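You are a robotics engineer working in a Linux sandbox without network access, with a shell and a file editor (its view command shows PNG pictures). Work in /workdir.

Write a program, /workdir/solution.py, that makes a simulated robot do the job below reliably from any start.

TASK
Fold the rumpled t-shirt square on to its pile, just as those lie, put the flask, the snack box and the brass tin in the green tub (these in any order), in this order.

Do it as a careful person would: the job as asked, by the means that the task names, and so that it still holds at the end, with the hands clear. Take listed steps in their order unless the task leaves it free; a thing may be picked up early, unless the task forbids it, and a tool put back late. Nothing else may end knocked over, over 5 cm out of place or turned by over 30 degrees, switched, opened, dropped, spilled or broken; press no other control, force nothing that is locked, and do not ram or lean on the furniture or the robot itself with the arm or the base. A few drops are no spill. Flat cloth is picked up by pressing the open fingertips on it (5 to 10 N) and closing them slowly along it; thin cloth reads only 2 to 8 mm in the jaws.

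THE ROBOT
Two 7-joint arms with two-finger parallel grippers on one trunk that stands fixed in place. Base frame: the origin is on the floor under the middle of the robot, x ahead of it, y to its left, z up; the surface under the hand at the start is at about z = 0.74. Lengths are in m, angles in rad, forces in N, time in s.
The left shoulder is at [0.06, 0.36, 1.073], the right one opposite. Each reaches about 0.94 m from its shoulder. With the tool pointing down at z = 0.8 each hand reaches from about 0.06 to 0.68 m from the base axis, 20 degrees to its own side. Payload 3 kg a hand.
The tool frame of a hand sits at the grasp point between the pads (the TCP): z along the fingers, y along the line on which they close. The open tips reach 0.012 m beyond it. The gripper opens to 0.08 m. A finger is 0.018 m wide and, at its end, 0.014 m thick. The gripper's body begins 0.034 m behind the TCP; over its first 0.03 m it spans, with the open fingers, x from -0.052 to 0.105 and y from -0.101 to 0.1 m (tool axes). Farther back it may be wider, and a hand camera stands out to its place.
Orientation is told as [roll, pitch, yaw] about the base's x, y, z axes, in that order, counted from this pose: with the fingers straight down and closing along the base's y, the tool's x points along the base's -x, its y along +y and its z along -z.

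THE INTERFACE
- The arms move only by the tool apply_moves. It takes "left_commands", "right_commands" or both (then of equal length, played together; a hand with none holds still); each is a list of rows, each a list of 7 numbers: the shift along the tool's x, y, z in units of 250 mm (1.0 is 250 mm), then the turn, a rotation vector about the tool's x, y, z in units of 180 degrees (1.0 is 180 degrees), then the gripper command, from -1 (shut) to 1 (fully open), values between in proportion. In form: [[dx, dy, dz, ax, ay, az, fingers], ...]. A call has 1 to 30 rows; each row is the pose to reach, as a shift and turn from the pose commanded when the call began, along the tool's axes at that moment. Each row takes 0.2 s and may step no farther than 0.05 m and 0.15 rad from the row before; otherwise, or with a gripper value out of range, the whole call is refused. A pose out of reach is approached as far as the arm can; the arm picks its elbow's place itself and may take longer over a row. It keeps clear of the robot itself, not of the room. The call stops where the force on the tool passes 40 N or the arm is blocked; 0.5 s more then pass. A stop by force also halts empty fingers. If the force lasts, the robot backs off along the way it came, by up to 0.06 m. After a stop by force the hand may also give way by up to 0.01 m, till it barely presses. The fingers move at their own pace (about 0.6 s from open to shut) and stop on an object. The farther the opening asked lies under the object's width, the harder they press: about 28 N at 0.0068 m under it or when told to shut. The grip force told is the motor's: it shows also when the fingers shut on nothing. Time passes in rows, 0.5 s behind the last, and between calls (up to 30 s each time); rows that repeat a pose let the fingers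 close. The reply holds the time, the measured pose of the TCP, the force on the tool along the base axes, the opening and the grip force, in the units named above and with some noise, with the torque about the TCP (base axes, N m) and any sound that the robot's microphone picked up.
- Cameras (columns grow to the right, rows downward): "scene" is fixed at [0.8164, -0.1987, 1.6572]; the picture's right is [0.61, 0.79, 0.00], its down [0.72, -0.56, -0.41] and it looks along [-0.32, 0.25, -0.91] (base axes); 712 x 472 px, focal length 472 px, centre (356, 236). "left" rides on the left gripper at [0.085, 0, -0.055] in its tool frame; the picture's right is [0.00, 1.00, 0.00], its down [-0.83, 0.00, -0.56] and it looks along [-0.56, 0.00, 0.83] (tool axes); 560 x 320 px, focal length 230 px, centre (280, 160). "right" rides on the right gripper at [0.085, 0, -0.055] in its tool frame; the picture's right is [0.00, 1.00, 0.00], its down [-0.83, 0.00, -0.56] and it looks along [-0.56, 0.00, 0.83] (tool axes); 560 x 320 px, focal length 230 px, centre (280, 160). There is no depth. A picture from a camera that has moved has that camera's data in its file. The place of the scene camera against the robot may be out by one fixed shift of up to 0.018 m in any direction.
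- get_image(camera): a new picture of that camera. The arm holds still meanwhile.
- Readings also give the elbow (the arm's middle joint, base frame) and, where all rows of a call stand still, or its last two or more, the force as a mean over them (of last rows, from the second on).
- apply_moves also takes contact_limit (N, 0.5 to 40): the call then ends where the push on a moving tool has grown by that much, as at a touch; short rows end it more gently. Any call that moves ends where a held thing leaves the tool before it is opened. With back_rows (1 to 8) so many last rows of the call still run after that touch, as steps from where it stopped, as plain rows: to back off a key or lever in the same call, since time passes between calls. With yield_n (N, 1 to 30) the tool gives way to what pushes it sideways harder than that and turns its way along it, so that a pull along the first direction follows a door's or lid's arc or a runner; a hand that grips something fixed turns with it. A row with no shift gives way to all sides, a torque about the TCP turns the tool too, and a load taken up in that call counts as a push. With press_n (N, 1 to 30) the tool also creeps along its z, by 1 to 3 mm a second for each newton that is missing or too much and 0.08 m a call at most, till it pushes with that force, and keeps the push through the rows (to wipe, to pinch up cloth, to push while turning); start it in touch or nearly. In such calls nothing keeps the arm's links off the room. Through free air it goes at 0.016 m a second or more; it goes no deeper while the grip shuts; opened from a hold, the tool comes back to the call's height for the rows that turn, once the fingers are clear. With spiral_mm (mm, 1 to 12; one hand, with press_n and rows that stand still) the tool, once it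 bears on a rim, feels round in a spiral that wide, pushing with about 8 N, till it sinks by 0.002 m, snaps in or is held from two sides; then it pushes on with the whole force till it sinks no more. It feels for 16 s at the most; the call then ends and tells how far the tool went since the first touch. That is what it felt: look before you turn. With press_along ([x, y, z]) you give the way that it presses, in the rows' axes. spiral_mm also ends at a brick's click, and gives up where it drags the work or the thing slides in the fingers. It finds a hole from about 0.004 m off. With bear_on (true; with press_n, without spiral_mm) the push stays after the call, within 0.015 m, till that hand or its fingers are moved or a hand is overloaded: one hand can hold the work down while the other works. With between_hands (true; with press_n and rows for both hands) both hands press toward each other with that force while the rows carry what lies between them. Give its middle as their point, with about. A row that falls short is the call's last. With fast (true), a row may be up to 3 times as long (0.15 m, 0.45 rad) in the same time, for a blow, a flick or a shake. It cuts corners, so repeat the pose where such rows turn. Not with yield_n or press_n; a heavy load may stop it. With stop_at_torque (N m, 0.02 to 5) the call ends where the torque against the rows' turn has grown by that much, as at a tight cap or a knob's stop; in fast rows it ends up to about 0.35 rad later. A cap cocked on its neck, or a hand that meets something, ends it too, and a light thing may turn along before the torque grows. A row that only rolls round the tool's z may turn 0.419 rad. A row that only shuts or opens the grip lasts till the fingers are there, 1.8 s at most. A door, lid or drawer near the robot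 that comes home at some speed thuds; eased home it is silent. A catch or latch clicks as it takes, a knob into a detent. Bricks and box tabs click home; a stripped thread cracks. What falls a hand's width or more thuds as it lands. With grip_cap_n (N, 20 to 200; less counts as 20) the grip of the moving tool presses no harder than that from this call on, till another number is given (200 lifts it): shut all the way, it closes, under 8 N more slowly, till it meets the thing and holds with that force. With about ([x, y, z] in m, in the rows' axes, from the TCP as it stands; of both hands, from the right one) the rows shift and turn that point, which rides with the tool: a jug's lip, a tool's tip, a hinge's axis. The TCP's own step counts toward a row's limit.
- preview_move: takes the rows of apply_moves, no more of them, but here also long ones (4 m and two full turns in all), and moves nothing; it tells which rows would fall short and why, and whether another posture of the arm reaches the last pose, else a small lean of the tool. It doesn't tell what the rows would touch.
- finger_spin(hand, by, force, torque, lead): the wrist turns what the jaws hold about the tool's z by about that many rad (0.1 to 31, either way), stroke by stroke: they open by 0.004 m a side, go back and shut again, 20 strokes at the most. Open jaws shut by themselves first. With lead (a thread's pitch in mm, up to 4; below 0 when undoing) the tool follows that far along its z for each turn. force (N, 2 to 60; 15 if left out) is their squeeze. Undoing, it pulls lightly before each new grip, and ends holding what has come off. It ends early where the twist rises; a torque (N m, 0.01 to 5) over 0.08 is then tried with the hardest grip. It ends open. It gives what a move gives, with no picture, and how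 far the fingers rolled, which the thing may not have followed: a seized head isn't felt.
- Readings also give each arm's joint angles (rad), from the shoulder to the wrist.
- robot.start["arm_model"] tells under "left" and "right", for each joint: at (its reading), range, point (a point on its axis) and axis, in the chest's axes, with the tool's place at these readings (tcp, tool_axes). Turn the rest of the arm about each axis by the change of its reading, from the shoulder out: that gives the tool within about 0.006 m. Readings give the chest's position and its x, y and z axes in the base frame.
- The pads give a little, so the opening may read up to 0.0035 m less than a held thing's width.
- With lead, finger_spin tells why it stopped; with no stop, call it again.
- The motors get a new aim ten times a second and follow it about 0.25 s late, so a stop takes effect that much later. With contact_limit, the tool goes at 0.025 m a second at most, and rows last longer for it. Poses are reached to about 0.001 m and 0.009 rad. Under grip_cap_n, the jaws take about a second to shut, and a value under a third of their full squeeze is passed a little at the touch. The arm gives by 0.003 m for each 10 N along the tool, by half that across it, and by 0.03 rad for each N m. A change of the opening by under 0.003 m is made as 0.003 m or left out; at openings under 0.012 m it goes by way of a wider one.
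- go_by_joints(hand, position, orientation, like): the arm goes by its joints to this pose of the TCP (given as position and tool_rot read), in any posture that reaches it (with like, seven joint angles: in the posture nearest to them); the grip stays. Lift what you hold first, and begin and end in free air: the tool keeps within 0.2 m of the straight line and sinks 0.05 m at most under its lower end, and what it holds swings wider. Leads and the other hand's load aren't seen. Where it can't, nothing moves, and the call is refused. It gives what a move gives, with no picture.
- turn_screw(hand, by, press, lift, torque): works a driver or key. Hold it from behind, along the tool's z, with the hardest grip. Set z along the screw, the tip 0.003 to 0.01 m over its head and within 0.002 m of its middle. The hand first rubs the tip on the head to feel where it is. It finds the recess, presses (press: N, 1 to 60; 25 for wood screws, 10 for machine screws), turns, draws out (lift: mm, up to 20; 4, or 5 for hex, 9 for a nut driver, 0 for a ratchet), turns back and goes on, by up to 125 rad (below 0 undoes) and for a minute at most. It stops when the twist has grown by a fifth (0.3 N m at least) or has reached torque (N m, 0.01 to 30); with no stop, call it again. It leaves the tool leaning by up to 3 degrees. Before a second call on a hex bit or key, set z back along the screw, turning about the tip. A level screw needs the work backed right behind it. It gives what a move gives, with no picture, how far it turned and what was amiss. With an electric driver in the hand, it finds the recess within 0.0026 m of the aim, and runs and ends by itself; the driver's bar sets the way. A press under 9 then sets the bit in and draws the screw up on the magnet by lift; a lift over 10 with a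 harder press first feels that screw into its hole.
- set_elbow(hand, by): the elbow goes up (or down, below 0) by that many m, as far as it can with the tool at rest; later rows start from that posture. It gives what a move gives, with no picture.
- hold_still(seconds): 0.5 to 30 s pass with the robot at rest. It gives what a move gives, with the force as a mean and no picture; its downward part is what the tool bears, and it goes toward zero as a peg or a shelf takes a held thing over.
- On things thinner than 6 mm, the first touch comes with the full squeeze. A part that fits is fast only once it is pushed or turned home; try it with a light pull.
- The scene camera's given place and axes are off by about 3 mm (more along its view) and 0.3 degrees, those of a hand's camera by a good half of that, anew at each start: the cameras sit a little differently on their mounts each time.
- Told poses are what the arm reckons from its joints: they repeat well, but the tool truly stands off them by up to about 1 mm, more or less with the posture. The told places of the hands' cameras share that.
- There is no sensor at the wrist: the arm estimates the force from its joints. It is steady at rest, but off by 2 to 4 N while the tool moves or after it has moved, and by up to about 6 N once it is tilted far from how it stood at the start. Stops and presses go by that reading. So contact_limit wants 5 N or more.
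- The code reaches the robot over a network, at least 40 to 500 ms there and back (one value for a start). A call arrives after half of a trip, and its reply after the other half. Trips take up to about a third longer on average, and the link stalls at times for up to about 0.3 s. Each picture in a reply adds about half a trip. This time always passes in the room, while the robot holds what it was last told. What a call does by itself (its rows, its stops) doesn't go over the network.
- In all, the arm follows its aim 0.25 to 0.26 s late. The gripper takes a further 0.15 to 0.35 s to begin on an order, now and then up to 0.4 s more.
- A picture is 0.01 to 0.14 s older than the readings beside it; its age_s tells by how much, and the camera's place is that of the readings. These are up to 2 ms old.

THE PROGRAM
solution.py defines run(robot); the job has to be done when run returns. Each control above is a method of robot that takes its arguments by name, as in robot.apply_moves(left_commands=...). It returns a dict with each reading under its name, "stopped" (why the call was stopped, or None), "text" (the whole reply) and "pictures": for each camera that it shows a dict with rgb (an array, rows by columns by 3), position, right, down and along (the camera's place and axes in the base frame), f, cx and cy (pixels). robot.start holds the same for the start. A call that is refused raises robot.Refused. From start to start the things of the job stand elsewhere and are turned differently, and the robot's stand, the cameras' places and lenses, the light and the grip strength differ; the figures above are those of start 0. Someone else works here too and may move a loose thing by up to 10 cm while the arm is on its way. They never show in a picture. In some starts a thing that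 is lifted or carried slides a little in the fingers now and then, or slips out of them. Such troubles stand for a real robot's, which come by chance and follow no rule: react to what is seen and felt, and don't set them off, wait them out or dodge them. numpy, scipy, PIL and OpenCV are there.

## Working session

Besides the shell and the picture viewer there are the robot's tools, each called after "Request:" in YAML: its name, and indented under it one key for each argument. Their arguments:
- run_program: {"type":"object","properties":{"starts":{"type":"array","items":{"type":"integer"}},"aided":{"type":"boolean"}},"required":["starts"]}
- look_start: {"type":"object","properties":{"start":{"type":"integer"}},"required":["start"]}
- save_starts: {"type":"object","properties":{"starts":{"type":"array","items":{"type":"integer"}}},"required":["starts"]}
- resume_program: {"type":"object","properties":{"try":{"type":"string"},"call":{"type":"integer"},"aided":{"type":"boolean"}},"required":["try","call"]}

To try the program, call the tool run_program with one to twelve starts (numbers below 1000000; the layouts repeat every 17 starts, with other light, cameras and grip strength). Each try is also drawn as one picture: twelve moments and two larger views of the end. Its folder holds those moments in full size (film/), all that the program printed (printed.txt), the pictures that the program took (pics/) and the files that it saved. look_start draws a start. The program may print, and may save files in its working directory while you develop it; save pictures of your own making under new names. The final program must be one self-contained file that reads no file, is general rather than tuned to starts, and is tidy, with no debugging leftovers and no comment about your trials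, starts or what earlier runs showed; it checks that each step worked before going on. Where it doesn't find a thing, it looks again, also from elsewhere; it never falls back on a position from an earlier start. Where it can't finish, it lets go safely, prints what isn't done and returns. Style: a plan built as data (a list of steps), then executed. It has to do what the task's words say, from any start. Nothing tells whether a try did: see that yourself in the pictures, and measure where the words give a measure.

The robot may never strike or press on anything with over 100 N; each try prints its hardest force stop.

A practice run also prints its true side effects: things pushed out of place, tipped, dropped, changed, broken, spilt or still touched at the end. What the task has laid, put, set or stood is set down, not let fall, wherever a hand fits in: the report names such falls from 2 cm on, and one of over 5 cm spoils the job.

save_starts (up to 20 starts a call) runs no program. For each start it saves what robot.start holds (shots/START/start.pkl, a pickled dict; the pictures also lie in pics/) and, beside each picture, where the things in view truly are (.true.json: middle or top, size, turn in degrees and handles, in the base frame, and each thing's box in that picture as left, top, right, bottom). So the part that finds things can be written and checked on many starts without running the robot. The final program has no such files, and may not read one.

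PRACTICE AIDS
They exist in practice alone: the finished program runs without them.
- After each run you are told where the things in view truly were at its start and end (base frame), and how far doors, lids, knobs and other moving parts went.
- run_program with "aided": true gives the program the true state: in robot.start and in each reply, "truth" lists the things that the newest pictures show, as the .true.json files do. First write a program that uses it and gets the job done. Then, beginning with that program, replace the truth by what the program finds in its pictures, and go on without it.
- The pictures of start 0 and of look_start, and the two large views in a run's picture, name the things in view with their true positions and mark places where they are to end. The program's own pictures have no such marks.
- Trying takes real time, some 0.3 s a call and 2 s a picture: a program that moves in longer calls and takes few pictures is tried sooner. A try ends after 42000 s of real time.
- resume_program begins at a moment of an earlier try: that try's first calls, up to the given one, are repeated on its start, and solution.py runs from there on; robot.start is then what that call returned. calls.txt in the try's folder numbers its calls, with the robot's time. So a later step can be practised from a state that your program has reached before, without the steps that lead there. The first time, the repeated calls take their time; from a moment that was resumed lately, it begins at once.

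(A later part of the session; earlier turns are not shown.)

```bash
cd /workdir && cat src/5_cloth.py
```

```text
# ---------------------------------------------------------------------------------------------
# Handling the cloth: pinch it, let it hang, and draw it down on to the table or the pile.
# ---------------------------------------------------------------------------------------------

# opening: before the fingers shut; height: of the pressed cloth; firm: reading of a good hold
Pinch = namedtuple("Pinch", "opening height firm")
FLAT_PINCH = Pinch(0.038, 0.002, 0.003)
CORNER_PINCH = Pinch(0.03, 0.0032, 0.0021)
DEEP_PINCH = Pinch(0.056, 0.005, 0.0038)
PILE_PINCH = Pinch(0.056, 0.054, 0.0021)
PITCHES = (0, 0.15, -0.15, 0.3, -0.3, -0.55)
SPLAYS = (0, 0.15, 0.3, 0.45)
RELEASE_LEAN = 0.4
CATCH_BEARING = -1.3

# inward: the direction on the table that is to point at the other hand once the cloth hangs
# along: the hand's place then, from the middle of the line that the cloth hangs from
Grip = namedtuple("Grip", "xy inward closing pinch along")
# axis: of that line; forward: the way the hands go last; upright: share of the lift that is
# straight up; track: rows of x, y, height and how far the cloth's top has lain down (-1 to 1)
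Lay = namedtuple("Lay", "axis forward upright track")


class Cloth:
    """Takes up the cloth with one hand or both, and lays it down again."""

    def __init__(self, rig):
        self.rig = rig

    def carried(self, hand, xy, height, yaw, tilt):
        """Ways of the shut hand: clear of the table, and tilted further where its reach ends."""
        tilt = tilt + self.rig.arms[hand].reach_tilt(tips_at(xy, height, yaw, tilt, 0.0))
        ways = tips_at(xy, height, yaw, tilt, 0.0)
        lowest_corner = (axes_of(ways)[..., 2, :] @ HAND_CORNERS.T).min(axis=-1)
        ways[..., 2] = np.maximum(ways[..., 2], TABLE + 0.012 - lowest_corner)
        return ways

    def laying(self, hand, lay, along, yaw, splay):
        """The ways of a hand through a lay, and those on which it then leaves the cloth."""
        track = np.array(lay.track, float) + [*(along * unit(lay.axis)), 0, 0]
        homeward = 0.2 * unit(bearing(HOME[hand][:2] - track[-1, :2]))
        leaving = ((0.02, 0.004, 0), (0.04, 0.03, 0), (0.04, 0.06, 0), (0, 0.19, 1))
        away = [track[-1] + [*(ahead * unit(lay.forward) + part * homeward), up, 0]
                for ahead, up, part in leaving]
        rows = np.vstack([track, away])
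        tilt = -RELEASE_LEAN * rows[:, 3:] * unit(lay.forward)
        tilt -= splay * np.sign(along) * unit(lay.axis)
        tilt[-1] = 0
        ways = self.carried(hand, rows[:, :2], rows[:, 2], yaw, tilt)
        ways[len(track):, 6] = 0.02
        return ways[:len(track)], ways[len(track):]

    def options(self, hand, grip, middle, swing, lay, skews):
        """A hand's ways of coming down on a grip, lifting it with a swing, and laying it."""
        outward = lay.axis + np.pi * (grip.along < 0)
        turn = swing + wrap(outward + np.pi - grip.inward - swing)
        share = np.r_[0, np.linspace(0, 1, 7)][:, None]
        radius = (1 - share) * length(grip.xy - middle) + share * abs(grip.along)
        xy = (1 - share) * middle + share * lay.track[0][:2]
        xy += radius * unit(outward - (1 - share[:, 0]) * swing).T
        risen = np.minimum(1, lay.upright + 1.2 * share[1:, 0])
        height = np.r_[grip.pinch.height + 0.037, lay.track[0][2] * risen]
        steps = np.array([0.07, 0.022, 0.011, 0.005, 0]) + grip.pinch.height
        turns, leaning, options = share[:, 0] * turn, np.minimum(1, 3 * share), []
        for skew, pitch, splay in itertools.product(skews, PITCHES, SPLAYS):
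            for yaw in usable_yaws(hand, grip.closing + skew - QUARTER, np.pi):
                down = tips_at(grip.xy, steps, yaw, pitch * unit(yaw), grip.pinch.opening)
                tilt = (leaning * splay * unit(grip.inward + turns).T
                        + (1 - leaning) * pitch * unit(yaw + turns).T)
                up = self.carried(hand, xy, height, yaw + turns, tilt)
                laying = self.laying(hand, lay, grip.along, yaw + turn, splay)
                cost = 3 * abs(skew) + 2 * abs(pitch) + splay + 0.05 * abs(yaw)
                options.append(Option([down[:1], down[1:], up, *laying], cost))
        return options

    def plan(self, grips, lay, skews):
        """The best hands and postures for the grips. A single grip is the right hand's."""
        middle = np.mean([grip.xy for grip in grips], axis=0)
        if len(grips) == 1:
            options = self.options("right", grips[0], middle, 0.0, lay, skews)
            return self.rig.choose({"right": options})
        choices = [Choice({}, {}, np.inf)]
        for held in (dict(zip(HANDS, grips)), dict(zip(HANDS, grips[::-1]))):
            first = wrap(bearing(held["left"].xy - middle) - QUARTER)
            last = wrap(lay.axis - QUARTER * np.sign(held["left"].along))
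            if max(abs(first), abs(last)) < 2.0:
                options = {hand: self.options(hand, grip, middle, last - first, lay, skews)
                           for hand, grip in held.items()}
                choices.append(self.rig.choose(options))
        return min(choices, key=lambda choice: choice.cost)

    def best(self, candidates, skews=(0.0,)):
        """Of candidates (cost, grips, lay): the best one's choice and lay, or two Nones."""
        least, best = np.inf, (None, None)
        for cost, grips, lay in sorted(candidates, key=lambda candidate: candidate[0]):
            if cost < least:
                choice = self.plan(grips, lay, skews)
                if choice.cost < TOO_COSTLY and cost + choice.cost < least:
                    least, best = cost + choice.cost, (choice, lay)
        return best

    def holding(self, hands):
        return all(self.rig.width(hand) > 0.0006 for hand in hands)

    def pinch(self, choice, pinch):
        """Press the open fingertips on the cloth and shut them. Tells whether all hands hold."""
        rig = self.rig
        idle = {hand: rig.force(hand)[2] for hand in choice.legs}
        rig.play(choice, 1)
        empty = list(choice.legs)
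        for attempt in range(3):
            if attempt:
                wider = pinch.opening + 0.008 * attempt
                rig.move({hand: [rig.changed(hand, opening=wider)] for hand in empty})
            for _ in range(4):
                lacks = {hand: 8 + 4 * attempt - abs(rig.force(hand)[2] - idle[hand])
                         for hand in empty}
                if all(-6 < lack < 4 for lack in lacks.values()):
                    break
                rig.move({hand: [rig.changed(hand, (0, 0, -0.00035 * lack))]
                          for hand, lack in lacks.items()})
            rig.move({hand: [rig.changed(hand, opening=0.0)] for hand in empty})
            empty = [hand for hand in empty if rig.width(hand) < pinch.firm / (1 + attempt // 2)]
            if not empty:
                return True
        return False

    def lift(self, choice, pinch):
        """Pinch the cloth and lift it. If that fails, let go and tell so."""
        self.rig.begin(choice)
        if self.pinch(choice, pinch) and self.rig.play(choice, 2) and self.holding(choice.legs):
            return True
        self.let_go(choice.legs)
        return False

    def lay(self, layings, pace):
        """Lay the cloth down and leave it. Tells whether it was held to the end."""
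        rig = self.rig
        arrived = rig.move({hand: ways for hand, (ways, _) in layings.items()}, step=pace)
        if not (arrived and self.holding(layings)):
            self.let_go(layings)
            return False
        rig.move({hand: [rig.changed(hand, opening=away[0, 6])]
                  for hand, (_, away) in layings.items()})
        rig.move({hand: away[:-1] for hand, (_, away) in layings.items()}, step=0.02)
        rig.move({hand: away[-1:] for hand, (_, away) in layings.items()})
        return True

    def handle(self, choice, pinch, pace):
        layings = {hand: legs[3:] for hand, legs in choice.legs.items()}
        return self.lift(choice, pinch) and self.lay(layings, pace)

    def let_go(self, hands):
        """Draw whatever is still held down toward the middle of the table, and open the hands."""
        rig = self.rig
        middle = np.mean([rig.aim[hand][:3] for hand in hands], axis=0)
        if middle[2] > TABLE + 0.13:
            shift = 0.2 * unit(bearing([0.6, 0.0] - middle[:2]))
            rig.move({hand: [self.carried(hand, pose[:2] + shift, np.float64(0.09), pose[3],
                                          pose[4:6].clip(-0.3, 0.3))]
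                      for hand, pose in rig.aim.items() if hand in hands})
        rig.move({hand: [rig.changed(hand, opening=0.05)] for hand in hands})
        rig.move({hand: [rig.changed(hand, (0, 0, 0.08))] for hand in hands})

    def give_up(self):
        """Put down whatever a shut hand still holds."""
        shut = [hand for hand in HANDS if self.rig.aim[hand][6] == 0]
        if shut:
            self.let_go(shut)

    @staticmethod
    def catching(tip, tilt, crowded=0):
        """The left hand's ways of coming up under a tip that hangs in the air.

        Where a second tip crowds it from one side, a finger first sweeps it away from that one.
        """
        steps = [(0.12, 0, -0.045), (0.01, 0, -0.04)]
        sweep = [(0, 0, 0.001), (0, 0.036, 0.003), (0, 0.038, 0.017)]
        steps += sweep if crowded else [(0, 0, 0.016)]
        return np.array([way(tip[:2] - spun([back, crowded * aside], CATCH_BEARING), tip[2] + up,
                             CATCH_BEARING, tilt * unit(CATCH_BEARING), 0.042)
                         for back, aside, up in steps])

    def catch(self, lay):
        """With the left hand, take the sleeve that hangs lowest from the right hand."""
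        rig = self.rig
        top = rig.aim["right"][:3]
        views = np.array([way(top[:2] - 0.3 * unit(yaw), top[2] - 0.43, yaw, 1.2 * unit(yaw))
                          for yaw in CATCH_BEARING + np.array([-0.5, 0, 0.5])])
        views[:, :3] -= axes_of(views) @ CAMERA_ON_TOOL
        laying = self.laying("left", lay, 0.22, CATCH_BEARING, 0.15)
        expected = top - [0, 0, 0.44]
        options = [Option([views, self.catching(expected, tilt), *laying], 8 * (1.9 - tilt))
                   for tilt in (1.9, 1.75, 1.6, 1.45)]
        choice = rig.choose({"left": options})
        rig.swing_out("left", 0.0)
        rig.enter(choice)
        for _ in range(4):
            pictures = []
            for view in views:
                rig.move({"left": [view]})
                pictures.append(rig.picture("left"))
            tip, crowded = hanging_sleeve(pictures, top)
            if tip is None:
                return False
            ways = self.catching(tip, length(choice.legs["left"][1][0, 4:6]), crowded)
            if rig.move({"left": ways[:2]}) and rig.move({"left": ways[2:]}, step=0.014):
                rig.move({"left": [rig.changed("left", opening=0.0)]})
                if rig.width("left") > 0.001:
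                    return True
            rig.move({"left": ways[[-1, 1, 0]]})
        return False


# ---------------------------------------------------------------------------------------------
# Spreading and folding the shirt.
# ---------------------------------------------------------------------------------------------

HANG = np.array([0.56, -0.12, 0.72])
HAND_RANGE = (0.28, 0.92)
FOLD_ROLL = 0.012
FOLDED_TOP = TABLE + 0.06
SKEWS = (0.0, 0.4, -0.4, 0.8, -0.8)
FLAT_ENOUGH, DOUBLED_ENOUGH, FRONT_SHOWS = 0.86, 0.89, 0.022
SMOOTH_DOUBLED, SMOOTH_FOLDED = 0.14, 0.25
MOST_MOVES = 17
# rows of: how far the hands are short of where the crease is to lie, height, how far laid
DOUBLING = ((0.3, 0.25, 0), (0.32, 0.22, 0), (0.14, 0.06, 0.5), (0.08, 0.03, 0.8),
            (FLAT_PINCH.opening / 2, 0.015, 1))
# the cloth between the hands and the first fold on the pile
FREE = 2 * SIDE_FOLD - DEEP_PINCH.opening / 2
# rows of: how far the hands are past that fold, height over the pile, how far laid
FOLDING = ((-0.21, 0.35, 0), (-0.21, 0.34, 0), (FREE - 0.081, 0.075, -0.3),
           (FREE - 0.041, 0.06, -0.3), (0.03, FREE - 0.021, 0), (-0.005, FREE - 0.013, 0.3),
           (0.045 - FREE, 0.05, 1), (-FREE, 0.022, 1))


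class Shirt:
    """The shirt: what it looks like now, and the moves that take it a stage on."""

    def __init__(self, rig, bench):
        self.rig, self.bench, self.cloth = rig, bench, Cloth(rig)
        self.sight = self.close_up = None
        self.moves_left = MOST_MOVES

    def take_in(self, pictures):
        shadows = []
        for name, picture in itertools.product(("pile", "brass tin"), pictures):
            box, top = self.rig.obstacles[name]
            eye, rim = np.array(picture["position"]), box.rim(0.016)
            raised = eye[:2] + (rim - eye[:2]) * (eye[2] - TABLE) / (eye[2] - top)
            shadows.append(cv2.convexHull(np.vstack([rim, raised]).astype(np.float32))[:, 0])
        self.sight = Sight(pictures, self.bench.low + 0.005, self.bench.high, shadows)
        if self.sight.area > 0.005:
            self.bench.shirt = self.sight.extent()
        return self.sight.whole

    def find(self):
        if not self.take_in(self.bench.overview):
            self.search()

    def search(self):
        if not self.take_in(self.bench.look_over()):
            self.take_in(self.bench.look_over(-0.12) + self.bench.look_over(0.12))
        if self.sight.area < 0.005:
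            raise Trouble("the shirt is not to be seen")

    def look(self):
        centre, _, sides = self.bench.shirt
        close = np.clip(1.45 * max(sides), 0.35, 0.44)
        for offsets, height in (([0.0], close), ([-0.14, 0.14], 0.5)):
            if self.take_in(self.rig.look_down(centre + np.outer(offsets, [1, 0]), height)):
                return
        self.search()

    def face_up(self, lie):
        """The lie, set right by the collar, if the collar's front shows; else None."""
        self.close_up, = self.rig.look_down([lie.place([0, 0.03])], 0.303)
        contrast, neck = find_collar(self.close_up, lie, TABLE + 0.003)
        return lie._replace(neck=neck) if contrast > FRONT_SHOWS else None

    def prepare(self, candidates, skews=(0.0,)):
        """The best of the candidates. The shirt is looked for next where that one lays it."""
        choice, lay = self.cloth.best(candidates, skews)
        if choice:
            middle = np.mean([lay.track[1][:2], lay.track[-1][:2]], axis=0)
            self.bench.shirt = Box(middle, 0.0, (0.3, 0.3))
        return choice, lay

    def along_table(self, forward, drop):
        """The lay, toward the robot or away from it, of cloth that hangs by `drop`."""
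        near, back = self.bench.low[0], -np.cos(forward)
        end = max(0.41, near + 0.045) if back > 0 else max(0.79, near + 0.42)
        start = np.clip(end + back * (drop + 0.11), *HAND_RANGE)
        return Lay(QUARTER, forward, 0.4, [(x, -0.02, height, laid) for x, height, laid in (
            (np.clip(start, 0.5, 0.66), drop + 0.04, 0), (start, drop + 0.03, 0),
            (end + back * 0.1, 0.08, 0.3), (end, 0.012, 1))])

    def hang_and_spread(self):
        """Hang the shirt by a sleeve, take the other one too, and lay out what hangs between."""
        lay = self.along_table(np.pi, 0.33)
        up = lay._replace(upright=0.5, track=[(*(HANG + [0, 0.22, 0]), 0)] + lay.track)
        grips = [Grip(self.sight.foothold(tip, direction), direction + np.pi, direction,
                      CORNER_PINCH, -0.22)
                 for tip, direction in self.sight.cuffs()[:2] + self.sight.tips()]
        choice, _ = self.prepare([(9 * rank, [grip], up) for rank, grip in enumerate(grips)], SKEWS)
        if not choice:
            raise Trouble("no corner of the shirt is in reach")
        if self.cloth.lift(choice, CORNER_PINCH):
            hands = HANDS if self.cloth.catch(lay) else ("right",)
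            aim = self.rig.aim
            half = np.clip(length(aim["left"][:3] - aim["right"][:3]) - 0.01, 0.2, 0.5) / 2
            if "left" not in hands:
                self.rig.go_home(["left"])
            layings = {hand: self.cloth.laying(hand, lay, SIDE[hand] * half, aim[hand][3], 0.15)
                       for hand in hands}
            self.cloth.lay(layings, 0.04)

    def spread_by(self, corners, closings, drop, turn_over=None):
        """Lift the shirt by two corners and lay it out. False if the arms cannot do that."""
        ends = [self.sight.foothold(corner, closing) for corner, closing in zip(corners, closings)]
        span, axis = length(ends[0] - ends[1]) + 0.004, bearing(ends[0] - ends[1])
        body_side = np.sign((self.sight.points.mean(axis=0) - ends[0]) @ unit(axis - QUARTER))
        candidates = []
        for sense, forward in itertools.product((1, -1), (np.pi, 0.0)):
            grips = [Grip(xy, axis + np.pi * (1 - k), closing, CORNER_PINCH,
                          sense * span * (0.5 - k))
                     for k, (xy, closing) in enumerate(zip(ends, closings))]
            if turn_over in (None, sense * body_side * np.cos(forward) > 0):
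                candidates.append((abs(wrap(axis - sense * QUARTER)) + 5 * (forward == 0), grips,
                                   self.along_table(forward, drop)))
        choice, _ = self.prepare(candidates, SKEWS[:3])
        if choice:
            self.cloth.handle(choice, CORNER_PINCH, 0.04)
        return bool(choice)

    def spread_by_hem(self, corners, turn_over=None):
        closing = bearing(corners[0] - corners[1]) + QUARTER
        return self.spread_by(corners, [closing, closing], LENGTH - 0.01, turn_over)

    def spread_by_sleeves(self):
        """After a lay by a sleeve and a hem corner, the other sleeve shows its cuff."""
        tips = self.sight.tips(2.2)
        for cuff in self.sight.cuffs()[:2] if tips else []:
            other = max(tips, key=lambda tip: length(tip[0] - cuff[0]))
            if cuff[0][0] > other[0][0] + 0.1 and length(other[0] - cuff[0]) > 0.38:
                return self.spread_by(*zip(cuff, other), 0.33)
        return False

    def double(self, lie):
        """Lift the flat shirt by its middle line and lay it doubled, the collar's half on top."""
        marks = [lie.place([side * (HALF_WIDTH - 0.011), CREASE]) for side in (1, -1)]
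        ends = [self.sight.foothold(mark, lie.heading, 0.022, 6) for mark in marks]
        span = length(ends[0] - ends[1]) + 0.003
        grips = [Grip(xy, lie.heading + side * QUARTER, lie.heading, FLAT_PINCH, side * span / 2)
                 for side, xy in zip((1, -1), ends)]
        candidates = []
        for shift in (0.0, -0.03, 0.03, -0.055, -0.075):
            x, y = max(0.56, self.bench.low[0] + 0.2) + shift, PILE_STAND.centre[1] + 0.165 + CREASE
            track = [(x, y - short, height, laid) for short, height, laid in DOUBLING]
            candidates.append((30 * abs(shift), grips, Lay(0.0, QUARTER, 1.0, track)))
        choice, _ = self.prepare(candidates)
        if choice:
            self.cloth.handle(choice, FLAT_PINCH, 0.03)
        return bool(choice)

    def spread_and_double(self):
        """Work on the shirt, whatever it looks like, until it lies doubled with its front up."""
        moves = ["none"]
        while True:
            self.look()
            if moves[-1] == "double":
                lie, match = self.sight.fit(DOUBLED)
                limit = SMOOTH_DOUBLED * moves.count("double")
                if (match > DOUBLED_ENOUGH and self.face_up(lie)
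                        and pleats(self.close_up, lie, TABLE, 0.11) < limit):
                    return
            if not self.moves_left:
                raise Trouble("the shirt could not be spread")
            self.moves_left -= 1
            moves.append(self.next_move(moves[-1]))

    def next_move(self, last):
        """Make the most telling move that the shirt's state allows, and tell which it was."""
        lie, match = self.sight.fit(FLAT)
        if match > FLAT_ENOUGH:
            front = self.face_up(lie)
            if front and self.double(front):
                return "double"
            hem = lie.place([[HALF_WIDTH, LENGTH], [-HALF_WIDTH, LENGTH]])
            if self.spread_by_hem(hem, not front):
                return "hem"
        elif last != "hem":
            hem = self.sight.hem()
            if hem is not None and any(self.spread_by_hem(hem, over) for over in (False, True)):
                return "hem"
            if last == "hang" and self.spread_by_sleeves():
                return "sleeves"
        self.hang_and_spread()
        return "hang"

    def fold_onto_pile(self):
        """Lift the doubled shirt by one side's fold line and lay it on the pile in a Z.

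        The far side comes down first, the middle is laid back over it, and the side that hangs
        from the hands goes under last.
        """
        self.look()
        lie, match = self.sight.fit(DOUBLED)
        front = self.face_up(lie)
        if match < DOUBLED_ENOUGH or not front:
            raise Trouble("the shirt no longer lies doubled")
        across = unit(lie.heading + QUARTER)
        lie = lie._replace(neck=lie.neck + across * ((front.neck - lie.neck) @ across))
        pile, top = self.rig.obstacles["pile"]
        middle, closing = lie.place([0, CREASE / 2]), lie.heading + QUARTER
        candidates = []
        for side in (1, -1):
            marks = [lie.place([side * (SIDE_FOLD - FOLD_ROLL), down]) for down in (0.048, CREASE)]
            ends = [self.sight.foothold(mark, closing, 0.024, 6) for mark in marks]
            grips = [Grip(xy, lie.heading + np.pi * k, closing, DEEP_PINCH,
                          (middle - xy) @ unit(lie.heading)) for k, xy in enumerate(ends)]
            forward = pile.heading + side * QUARTER
            track = [(*(pile.centre - (SIDE_FOLD + past) * unit(forward)), top - TABLE + up, laid)
                     for past, up, laid in FOLDING]
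            candidates.append((0.0, grips, Lay(pile.heading, forward, 0.9, track)))
        choice, _ = self.prepare(candidates)
        if not choice or not self.cloth.handle(choice, DEEP_PINCH, 0.028):
            raise Trouble("the shirt was not laid on the pile")
        self.bench.shirt = None
        self.bench.note("pile", pile, FOLDED_TOP - KINDS["pile"].height)

    def check_fold(self):
        """The shirt has to keep within the pile's outline and show its collar in the middle."""
        pile = self.bench.things["pile"]
        picture, = self.rig.look_down([pile.centre], 0.42, period=QUARTER)
        outlines = [on_plane(picture, outline, FOLDED_TOP)
                    for outline in whole_blobs(picture, "yellow")]
        outline = max(outlines, key=len, default=np.zeros((1, 2)))
        if pile.gap(outline).max() > 0.02 or np.ptp(outline, axis=0).min() < SIDE_FOLD:
            raise Trouble("the shirt sticks out over the pile")
        lie = lie_on(pile)
        contrast, neck = find_collar(picture, lie, FOLDED_TOP)
        if contrast < FRONT_SHOWS or abs((neck - lie.neck) @ unit(pile.heading + QUARTER)) > 0.024:
            raise Trouble("the collar does not show in the middle")
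        if pleats(picture, lie, FOLDED_TOP, 0.075) > SMOOTH_FOLDED:
            raise Trouble("the shirt is not smooth")

    def take_off_pile(self):
        """Draw the shirt off the fetched pile to the left, to begin anew."""
        pile = self.bench.things["pile"]
        if length(pile.centre - PILE_STAND.centre) > 0.12:
            return
        self.bench.note("pile", pile)
        self.take_in(self.bench.look_over())
        spots, pinch = [pile.centre], PILE_PINCH
        if self.sight.area > 0.008:
            if pile.gap(self.sight.points).min() > 0.04 or self.sight.fit(DOUBLED)[1] > FLAT_ENOUGH:
                return
            tips = sorted((tip for tip, _ in self.sight.tips()), key=pile.gap, reverse=True)
            spots, pinch = [self.sight.foothold(tip, QUARTER) for tip in tips[:3]], CORNER_PINCH
        x = max(0.46, self.bench.low[0] + 0.12)
        track = [(x + 0.08, 0.17, 0.42, 0), (x + 0.08, 0.17, 0.25, 0), (x, 0.17, 0.03, 1)]
        lay = Lay(QUARTER, np.pi, 0.9, track)
        candidates = [(0.0, [Grip(xy, QUARTER, QUARTER, pinch, -0.001)], lay) for xy in spots]
        choice, _ = self.prepare(candidates, SKEWS)
        if choice:
            self.cloth.handle(choice, pinch, 0.04)
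```

```bash
cd /workdir && cat src/3_shirt.py && cat src/6_plan.py
```

```text
# ---------------------------------------------------------------------------------------------
# Seeing the shirt. Its pattern is given as (across, down) from the middle of the neck's edge.
# ---------------------------------------------------------------------------------------------

def both_halves(half):
    return np.vstack([half, np.array(half)[::-1] * [-1, 1]])


HALF_WIDTH, LENGTH = 0.156, 0.41
CREASE = 0.203
SIDE_FOLD = 0.093
FLAT = both_halves([[0, 0], [0.048, -0.01], [HALF_WIDTH, 0.04], [HALF_WIDTH, LENGTH]])
DOUBLED = both_halves([[0, 0], [0.048, -0.01], [0.1, 0.012], [HALF_WIDTH, 0.012],
                       [HALF_WIDTH, CREASE]])
ROOM_FOR_SLEEVES = both_halves([[0.13, 0.02], [0.27, 0.05], [0.22, 0.19]])
FRONT_SEAM = np.c_[0.058 * np.sin(np.linspace(-1.25, 1.25, 31)),
                   0.076 * np.cos(np.linspace(-1.25, 1.25, 31)) ** 0.9 - 0.022]
SEAM_CONTRAST = 0.025


class Lie(namedtuple("Lie", "neck heading")):
    """Where the pattern lies. The heading points from the neck to the hem."""

    def place(self, points):
        return self.neck + spun(points, self.heading - QUARTER)


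def brightness(picture):
    rgb = picture["rgb"].astype(np.float32)
    return np.log(cv2.GaussianBlur(rgb[..., 0] + rgb[..., 1], (0, 0), 0.6) + 1)


def apart(rated, distance):
    """Of entries (cost, point, direction), the points and directions not near a cheaper one."""
    kept = []
    for _, point, direction in sorted(rated, key=lambda entry: entry[0]):
        if all(length(point - other) > distance for other, _ in kept):
            kept.append((point, direction))
    return kept


class Sight:
    """What the cameras show of the shirt on the table."""

    def __init__(self, pictures, low, high, leave_out):
        plan = Map(pictures, low, high, 0.004)
        points = plan.points[self.largest(plan, leave_out)]
        if len(points):
            low = np.maximum(low, points.min(axis=0) - 0.1)
            high = np.minimum(high, points.max(axis=0) + 0.1)
        self.plan = Map(pictures, low, high, 0.002)
        self.cloth = self.largest(self.plan, leave_out)
        self.points = self.plan.points[self.cloth]
        self.area = len(self.points) * self.plan.cell ** 2
        cut_off = (ndimage.binary_dilation(self.cloth) & ~self.plan.seen).any()
        self.whole = self.area > 0.012 and not cut_off

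    @staticmethod
    def largest(plan, leave_out):
        cloth = plan.coloured("yellow")
        for polygon in leave_out:
            cloth &= ~plan.filled(polygon)
        cloth = np.pad(ndimage.binary_opening(cloth), 1, mode="edge")
        labels, count = ndimage.label(ndimage.binary_closing(cloth)[1:-1, 1:-1])
        if not count:
            return labels > 0
        return ndimage.binary_fill_holes(labels == np.argmax(np.bincount(labels[labels > 0])))

    def outline(self):
        cloth = self.cloth.astype(np.uint8)
        found = cv2.findContours(cloth, cv2.RETR_EXTERNAL, cv2.CHAIN_APPROX_NONE)[0]
        return self.plan.low + self.plan.cell * max(found, key=len)[:, 0, ::-1]

    def extent(self):
        """The least rectangle round the cloth."""
        centre, sides, degrees = cv2.minAreaRect(self.outline().astype(np.float32))
        return Box(np.array(centre), np.radians(degrees), sides)

    def match(self, lie, body):
        """How well the cloth agrees with the body of the pattern, however the sleeves lie."""
        wanted = self.plan.filled(lie.place(body))
        stray = self.cloth & ~wanted & ~self.plan.filled(lie.place(ROOM_FOR_SLEEVES))
        area = cv2.contourArea(body.astype(np.float32))
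        cells = max(np.count_nonzero(wanted), 0.95 * area / self.plan.cell ** 2)
        return np.count_nonzero(wanted & self.cloth) / (cells + np.count_nonzero(stray))

    def fit(self, body):
        """The lie in which the body matches the cloth best, and that match."""
        def lie_of(values):
            return Lie(values[:2] - body[:, 1].max() / 2 * unit(values[2]), values[2])

        def rated(values):
            return self.match(lie_of(values), body), values

        steps = np.vstack([np.diag([1, 1, 5]), -np.diag([1, 1, 5])])
        middle = self.points.mean(axis=0)
        fits = [rated(np.r_[middle, heading]) for heading in np.arange(16) * np.pi / 8]
        for keep, size in ((8, 0.016), (6, 0.008), (4, 0.004), (2, 0.002), (1, 0.001)):
            fits = sorted(fits, key=lambda entry: -entry[0])[:keep]
            for k, _ in itertools.product(range(keep), range(5)):
                trials = [rated(fits[k][1] + size * step) for step in steps]
                fits[k] = max([fits[k]] + trials, key=lambda entry: entry[0])
        return lie_of(fits[0][1]), fits[0][0]

    def foothold(self, target, closing, across=0.016, strict=0.0):
        """The point nearest to the target at which both fingertips stand on the cloth.

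        Shifts along the line on which the fingers close count `strict` times more.
        """
        corners = Box(np.zeros(2), closing, (0.044, across)).rim() / self.plan.cell
        kernel = np.zeros((41, 41), np.uint8)
        cv2.fillPoly(kernel, [np.int32(np.round(corners[:, ::-1] + 20))], 1)
        room = self.plan.points[cv2.erode(self.cloth.astype(np.uint8), kernel, borderValue=0) > 0]
        if not len(room):
            raise Trouble("no cloth to pinch")
        shifts = room - target
        return room[np.argmin(length(shifts) + strict * np.abs(shifts @ unit(closing)))]

    def corner_at(self, point, radius):
        """The angle that the cloth fills round a point of its outline, and the way it points."""
        around = self.points[length(self.points - point) < radius]
        angle = 2 * len(around) * (self.plan.cell / radius) ** 2
        return angle, bearing(point - around.mean(axis=0))

    def tips(self, bluntest=np.pi):
        """Corners that stick out of the outline, the sharpest first, with their directions."""
        hull = cv2.convexHull(self.outline().astype(np.float32))[:, 0].astype(float)
        corners = [(point, *self.corner_at(point, 0.07)) for point in hull]
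        return apart([(angle, point, direction) for point, angle, direction in corners
                      if angle < bluntest], 0.05)

    def seamed_outline(self):
        """The outline, the way into the cloth along it, and how clearly a seam runs beside it."""
        outline = ndimage.gaussian_filter1d(self.outline(), 3, axis=0, mode="wrap")
        inward = spun(np.roll(outline, -4, axis=0) - np.roll(outline, 4, axis=0), QUARTER)
        inward /= np.maximum(length(inward), 1e-9)[:, None]
        inward *= np.sign(self.plan.sample(self.cloth, outline + 0.008 * inward).mean() - 0.5)
        shade = self.plan.layer(brightness)
        shades = np.array([self.plan.sample(shade, outline + depth * inward)
                           for depth in np.arange(2, 24) / 1000])
        shades = ndimage.uniform_filter1d(shades, 13, axis=1, mode="wrap")
        return outline, inward, (np.minimum(shades[:-8], shades[8:]) - shades[4:-4]).max(axis=0)

    def cuffs(self):
        """Middles and directions of edges that stick out and have a seam, the likeliest first."""
        outline, inward, seam = self.seamed_outline()
        inward = ndimage.uniform_filter1d(inward, 15, axis=0, mode="wrap")
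        seam = np.clip(seam, 0, 4 * SEAM_CONTRAST) * length(inward) ** 6
        seam = ndimage.gaussian_filter1d(seam, 7, mode="wrap")
        peaks = seam == ndimage.maximum_filter1d(seam, 21, mode="wrap")
        peaks &= seam > SEAM_CONTRAST / 2
        hem, centre = self.hem(), self.points.mean(axis=0)
        if hem is not None:
            edge = Box(hem.mean(axis=0), bearing(hem[0] - hem[1]), (2 * HALF_WIDTH, 0))
            peaks &= edge.gap(outline) > 0.05
        return apart([(-seam[k] * length(outline[k] - centre) ** 2, outline[k], bearing(-inward[k]))
                      for k in np.flatnonzero(peaks)
                      if 1.1 < self.corner_at(outline[k], 0.09)[0] < 2.6], 0.07)

    def hem(self):
        """The corners at the ends of the long straight edge that has a seam, or None."""
        outline, _, seam = self.seamed_outline()
        seam = seam > SEAM_CONTRAST
        best, corners = 0.45, None
        ends = [np.argmin(length(outline - tip)) for tip, _ in self.tips(2.5)]
        for first, last in itertools.permutations(ends, 2):
            stretch = np.arange(first, last + len(outline) * (last < first)) % len(outline)
            chord = outline[last] - outline[first]
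            aside = (outline[stretch] - outline[first]) @ unit(bearing(chord) + QUARTER)
            misfit = abs(length(chord) - 1.96 * HALF_WIDTH) + np.abs(aside).max(initial=0)
            score = seam[stretch].sum() / max(1, len(stretch)) - 5 * misfit
            if score > best:
                best, corners = score, outline[[first, last]]
        return corners


def find_collar(picture, lie, z, search=0.027):
    """Look for the deep seam of the collar's front: its contrast, and the neck's place by it."""
    shade = np.where(colour_mask(picture, "yellow"), brightness(picture), np.nan)
    normals = spun(np.gradient(FRONT_SEAM, axis=0), QUARTER)
    normals *= 0.004 / length(normals)[:, None]
    offsets = np.arange(-search, search + 1e-6, 0.0015)
    necks = lie.neck + np.array(list(itertools.product(offsets, offsets)))
    best = (0.0, lie.neck)
    for turn, stretch in itertools.product(np.linspace(-0.3, 0.3, 5), (0.8, 0.87, 0.94, 1.0)):
        lines = np.stack([FRONT_SEAM, FRONT_SEAM + normals, FRONT_SEAM - normals]) * [stretch, 1]
        u, v = in_picture(picture, Lie(necks[:, None, None], lie.heading + turn).place(lines), z)
        values = ndimage.map_coordinates(shade, [v, u], order=1, cval=np.nan)
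        contrast = np.nan_to_num(np.minimum(values[:, 1], values[:, 2]) - values[:, 0], nan=-0.03)
        score = np.clip(contrast, -0.03, 0.08).mean(axis=1)
        if score.max() > best[0]:
            best = (score.max(), necks[score.argmax()])
    return best


def pleats(picture, lie, z, half_width):
    """How dark the shadows of pleats are on the chest, below the collar."""
    chest = lie.place(both_halves([[half_width, 0.08], [half_width, CREASE - 0.01]]))
    plan = Map([picture], chest.min(axis=0) - 0.03, chest.max(axis=0) + 0.03, 0.002, z)
    cloth, shade = plan.coloured("yellow"), plan.layer(brightness)
    wide, narrow = (ndimage.gaussian_filter(shade * cloth, size)
                    / (ndimage.gaussian_filter(1.0 * cloth, size) + 1e-6) for size in (7, 1.5))
    shadows = (wide - narrow)[plan.filled(chest) & ndimage.binary_erosion(cloth, iterations=4)]
    return np.percentile(shadows, 99) if len(shadows) else np.inf


def hanging_sleeve(pictures, top):
    """The sharpest of the lowest tips of cloth that hangs from a point, from three outlines.

    Also tells on which side another tip hangs close by: 1 for left, -1 for right, else 0.
    """
    masks = [ndimage.binary_opening(colour_mask(picture, "yellow")) for picture in pictures]
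    grid = 0.003 * (np.stack(np.indices((101, 101)), axis=-1) - 50)
    xy = top[:2] + spun(grid, bearing(pictures[1]["along"]))
    underside = np.full(xy.shape[:2], top[2])
    for z in top[2] - np.arange(0.2, 0.56, 0.002):
        inside = np.ones(underside.shape, bool)
        for picture, mask in zip(pictures, masks):
            u, v = in_picture(picture, xy[inside], z)
            inside[inside] = ndimage.map_coordinates(mask, [v, u], order=0)
        underside[inside] = z
    profile = underside.min(axis=0)
    tips = np.flatnonzero((profile == ndimage.minimum_filter1d(profile, 7))
                          & (profile < min(profile.min() + 0.04, top[2])))
    if not len(tips):
        return None, 0
    rises = [np.minimum(profile[max(0, k - 10):k + 11] - profile[k], 0.04).mean() for k in tips]
    k = tips[np.argmax(rises)]
    tip = (underside < profile[k] + 0.005) & (np.abs(np.arange(len(profile)) - k) < 4)
    aside = grid[0, :, 1] - grid[tip][:, 1].mean()
    crowded = np.abs(aside[profile < profile[k] + 0.03]).max() < 0.045
    side = np.sign(aside[profile < profile[k] + 0.019].mean())
    return np.r_[xy[tip].mean(axis=0), profile[k]], crowded * side


# ---------------------------------------------------------------------------------------------
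# The plan.
# ---------------------------------------------------------------------------------------------

# needs: the step that has to have worked before this one is tried
# remedy: what is done after a failure, before the step is tried anew
Step = namedtuple("Step", "title actions needs remedy", defaults=("look over the table", ()))
ROUNDS = 3


def make_plan(bench, shirt):
    return [
        Step("look over the table", [bench.survey, shirt.find], needs=None),
        Step("make room", [bench.clear_room]),
        Step("fold the shirt on to the pile",
             [shirt.spread_and_double, bench.fetch_pile, shirt.fold_onto_pile, shirt.check_fold],
             needs="make room", remedy=[shirt.take_off_pile, bench.put_pile_back]),
        Step("put the pile back", [bench.put_pile_back]),
        Step("put the tub back", [bench.put_tub_back]),
        Step("put the snack box in the tub", [partial(bench.put_in_tub, "snack box")]),
        Step("put the brass tin in the tub", [partial(bench.put_in_tub, "brass tin")]),
        Step("put the flask in the tub", [partial(bench.put_in_tub, "flask")]),
        Step("take the hands away", [bench.rig.go_home], needs=None),
    ]


def carry_out(step, failures, give_up):
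    """Do a step, after its remedy anew if it fails. Tells what went wrong in the end, or None."""
    trouble = None
    for _ in range(ROUNDS if step.remedy else 1):
        try:
            for action in [*step.remedy, *step.actions] if trouble else step.actions:
                action()
            return None
        except failures as failure:
            trouble = failure
            give_up()
    return trouble


def run(robot):
    rig = Rig(robot)
    bench = Bench(rig)
    shirt = Shirt(rig, bench)
    done = {None}
    for step in make_plan(bench, shirt):
        if step.needs in done:
            trouble = carry_out(step, (Trouble, robot.Refused, ValueError), shirt.cloth.give_up)
        else:
            trouble = f"'{step.needs}' has to come first"
        if trouble:
            print(f"Not done: {step.title} ({trouble})")
        else:
            done.add(step.title)
```

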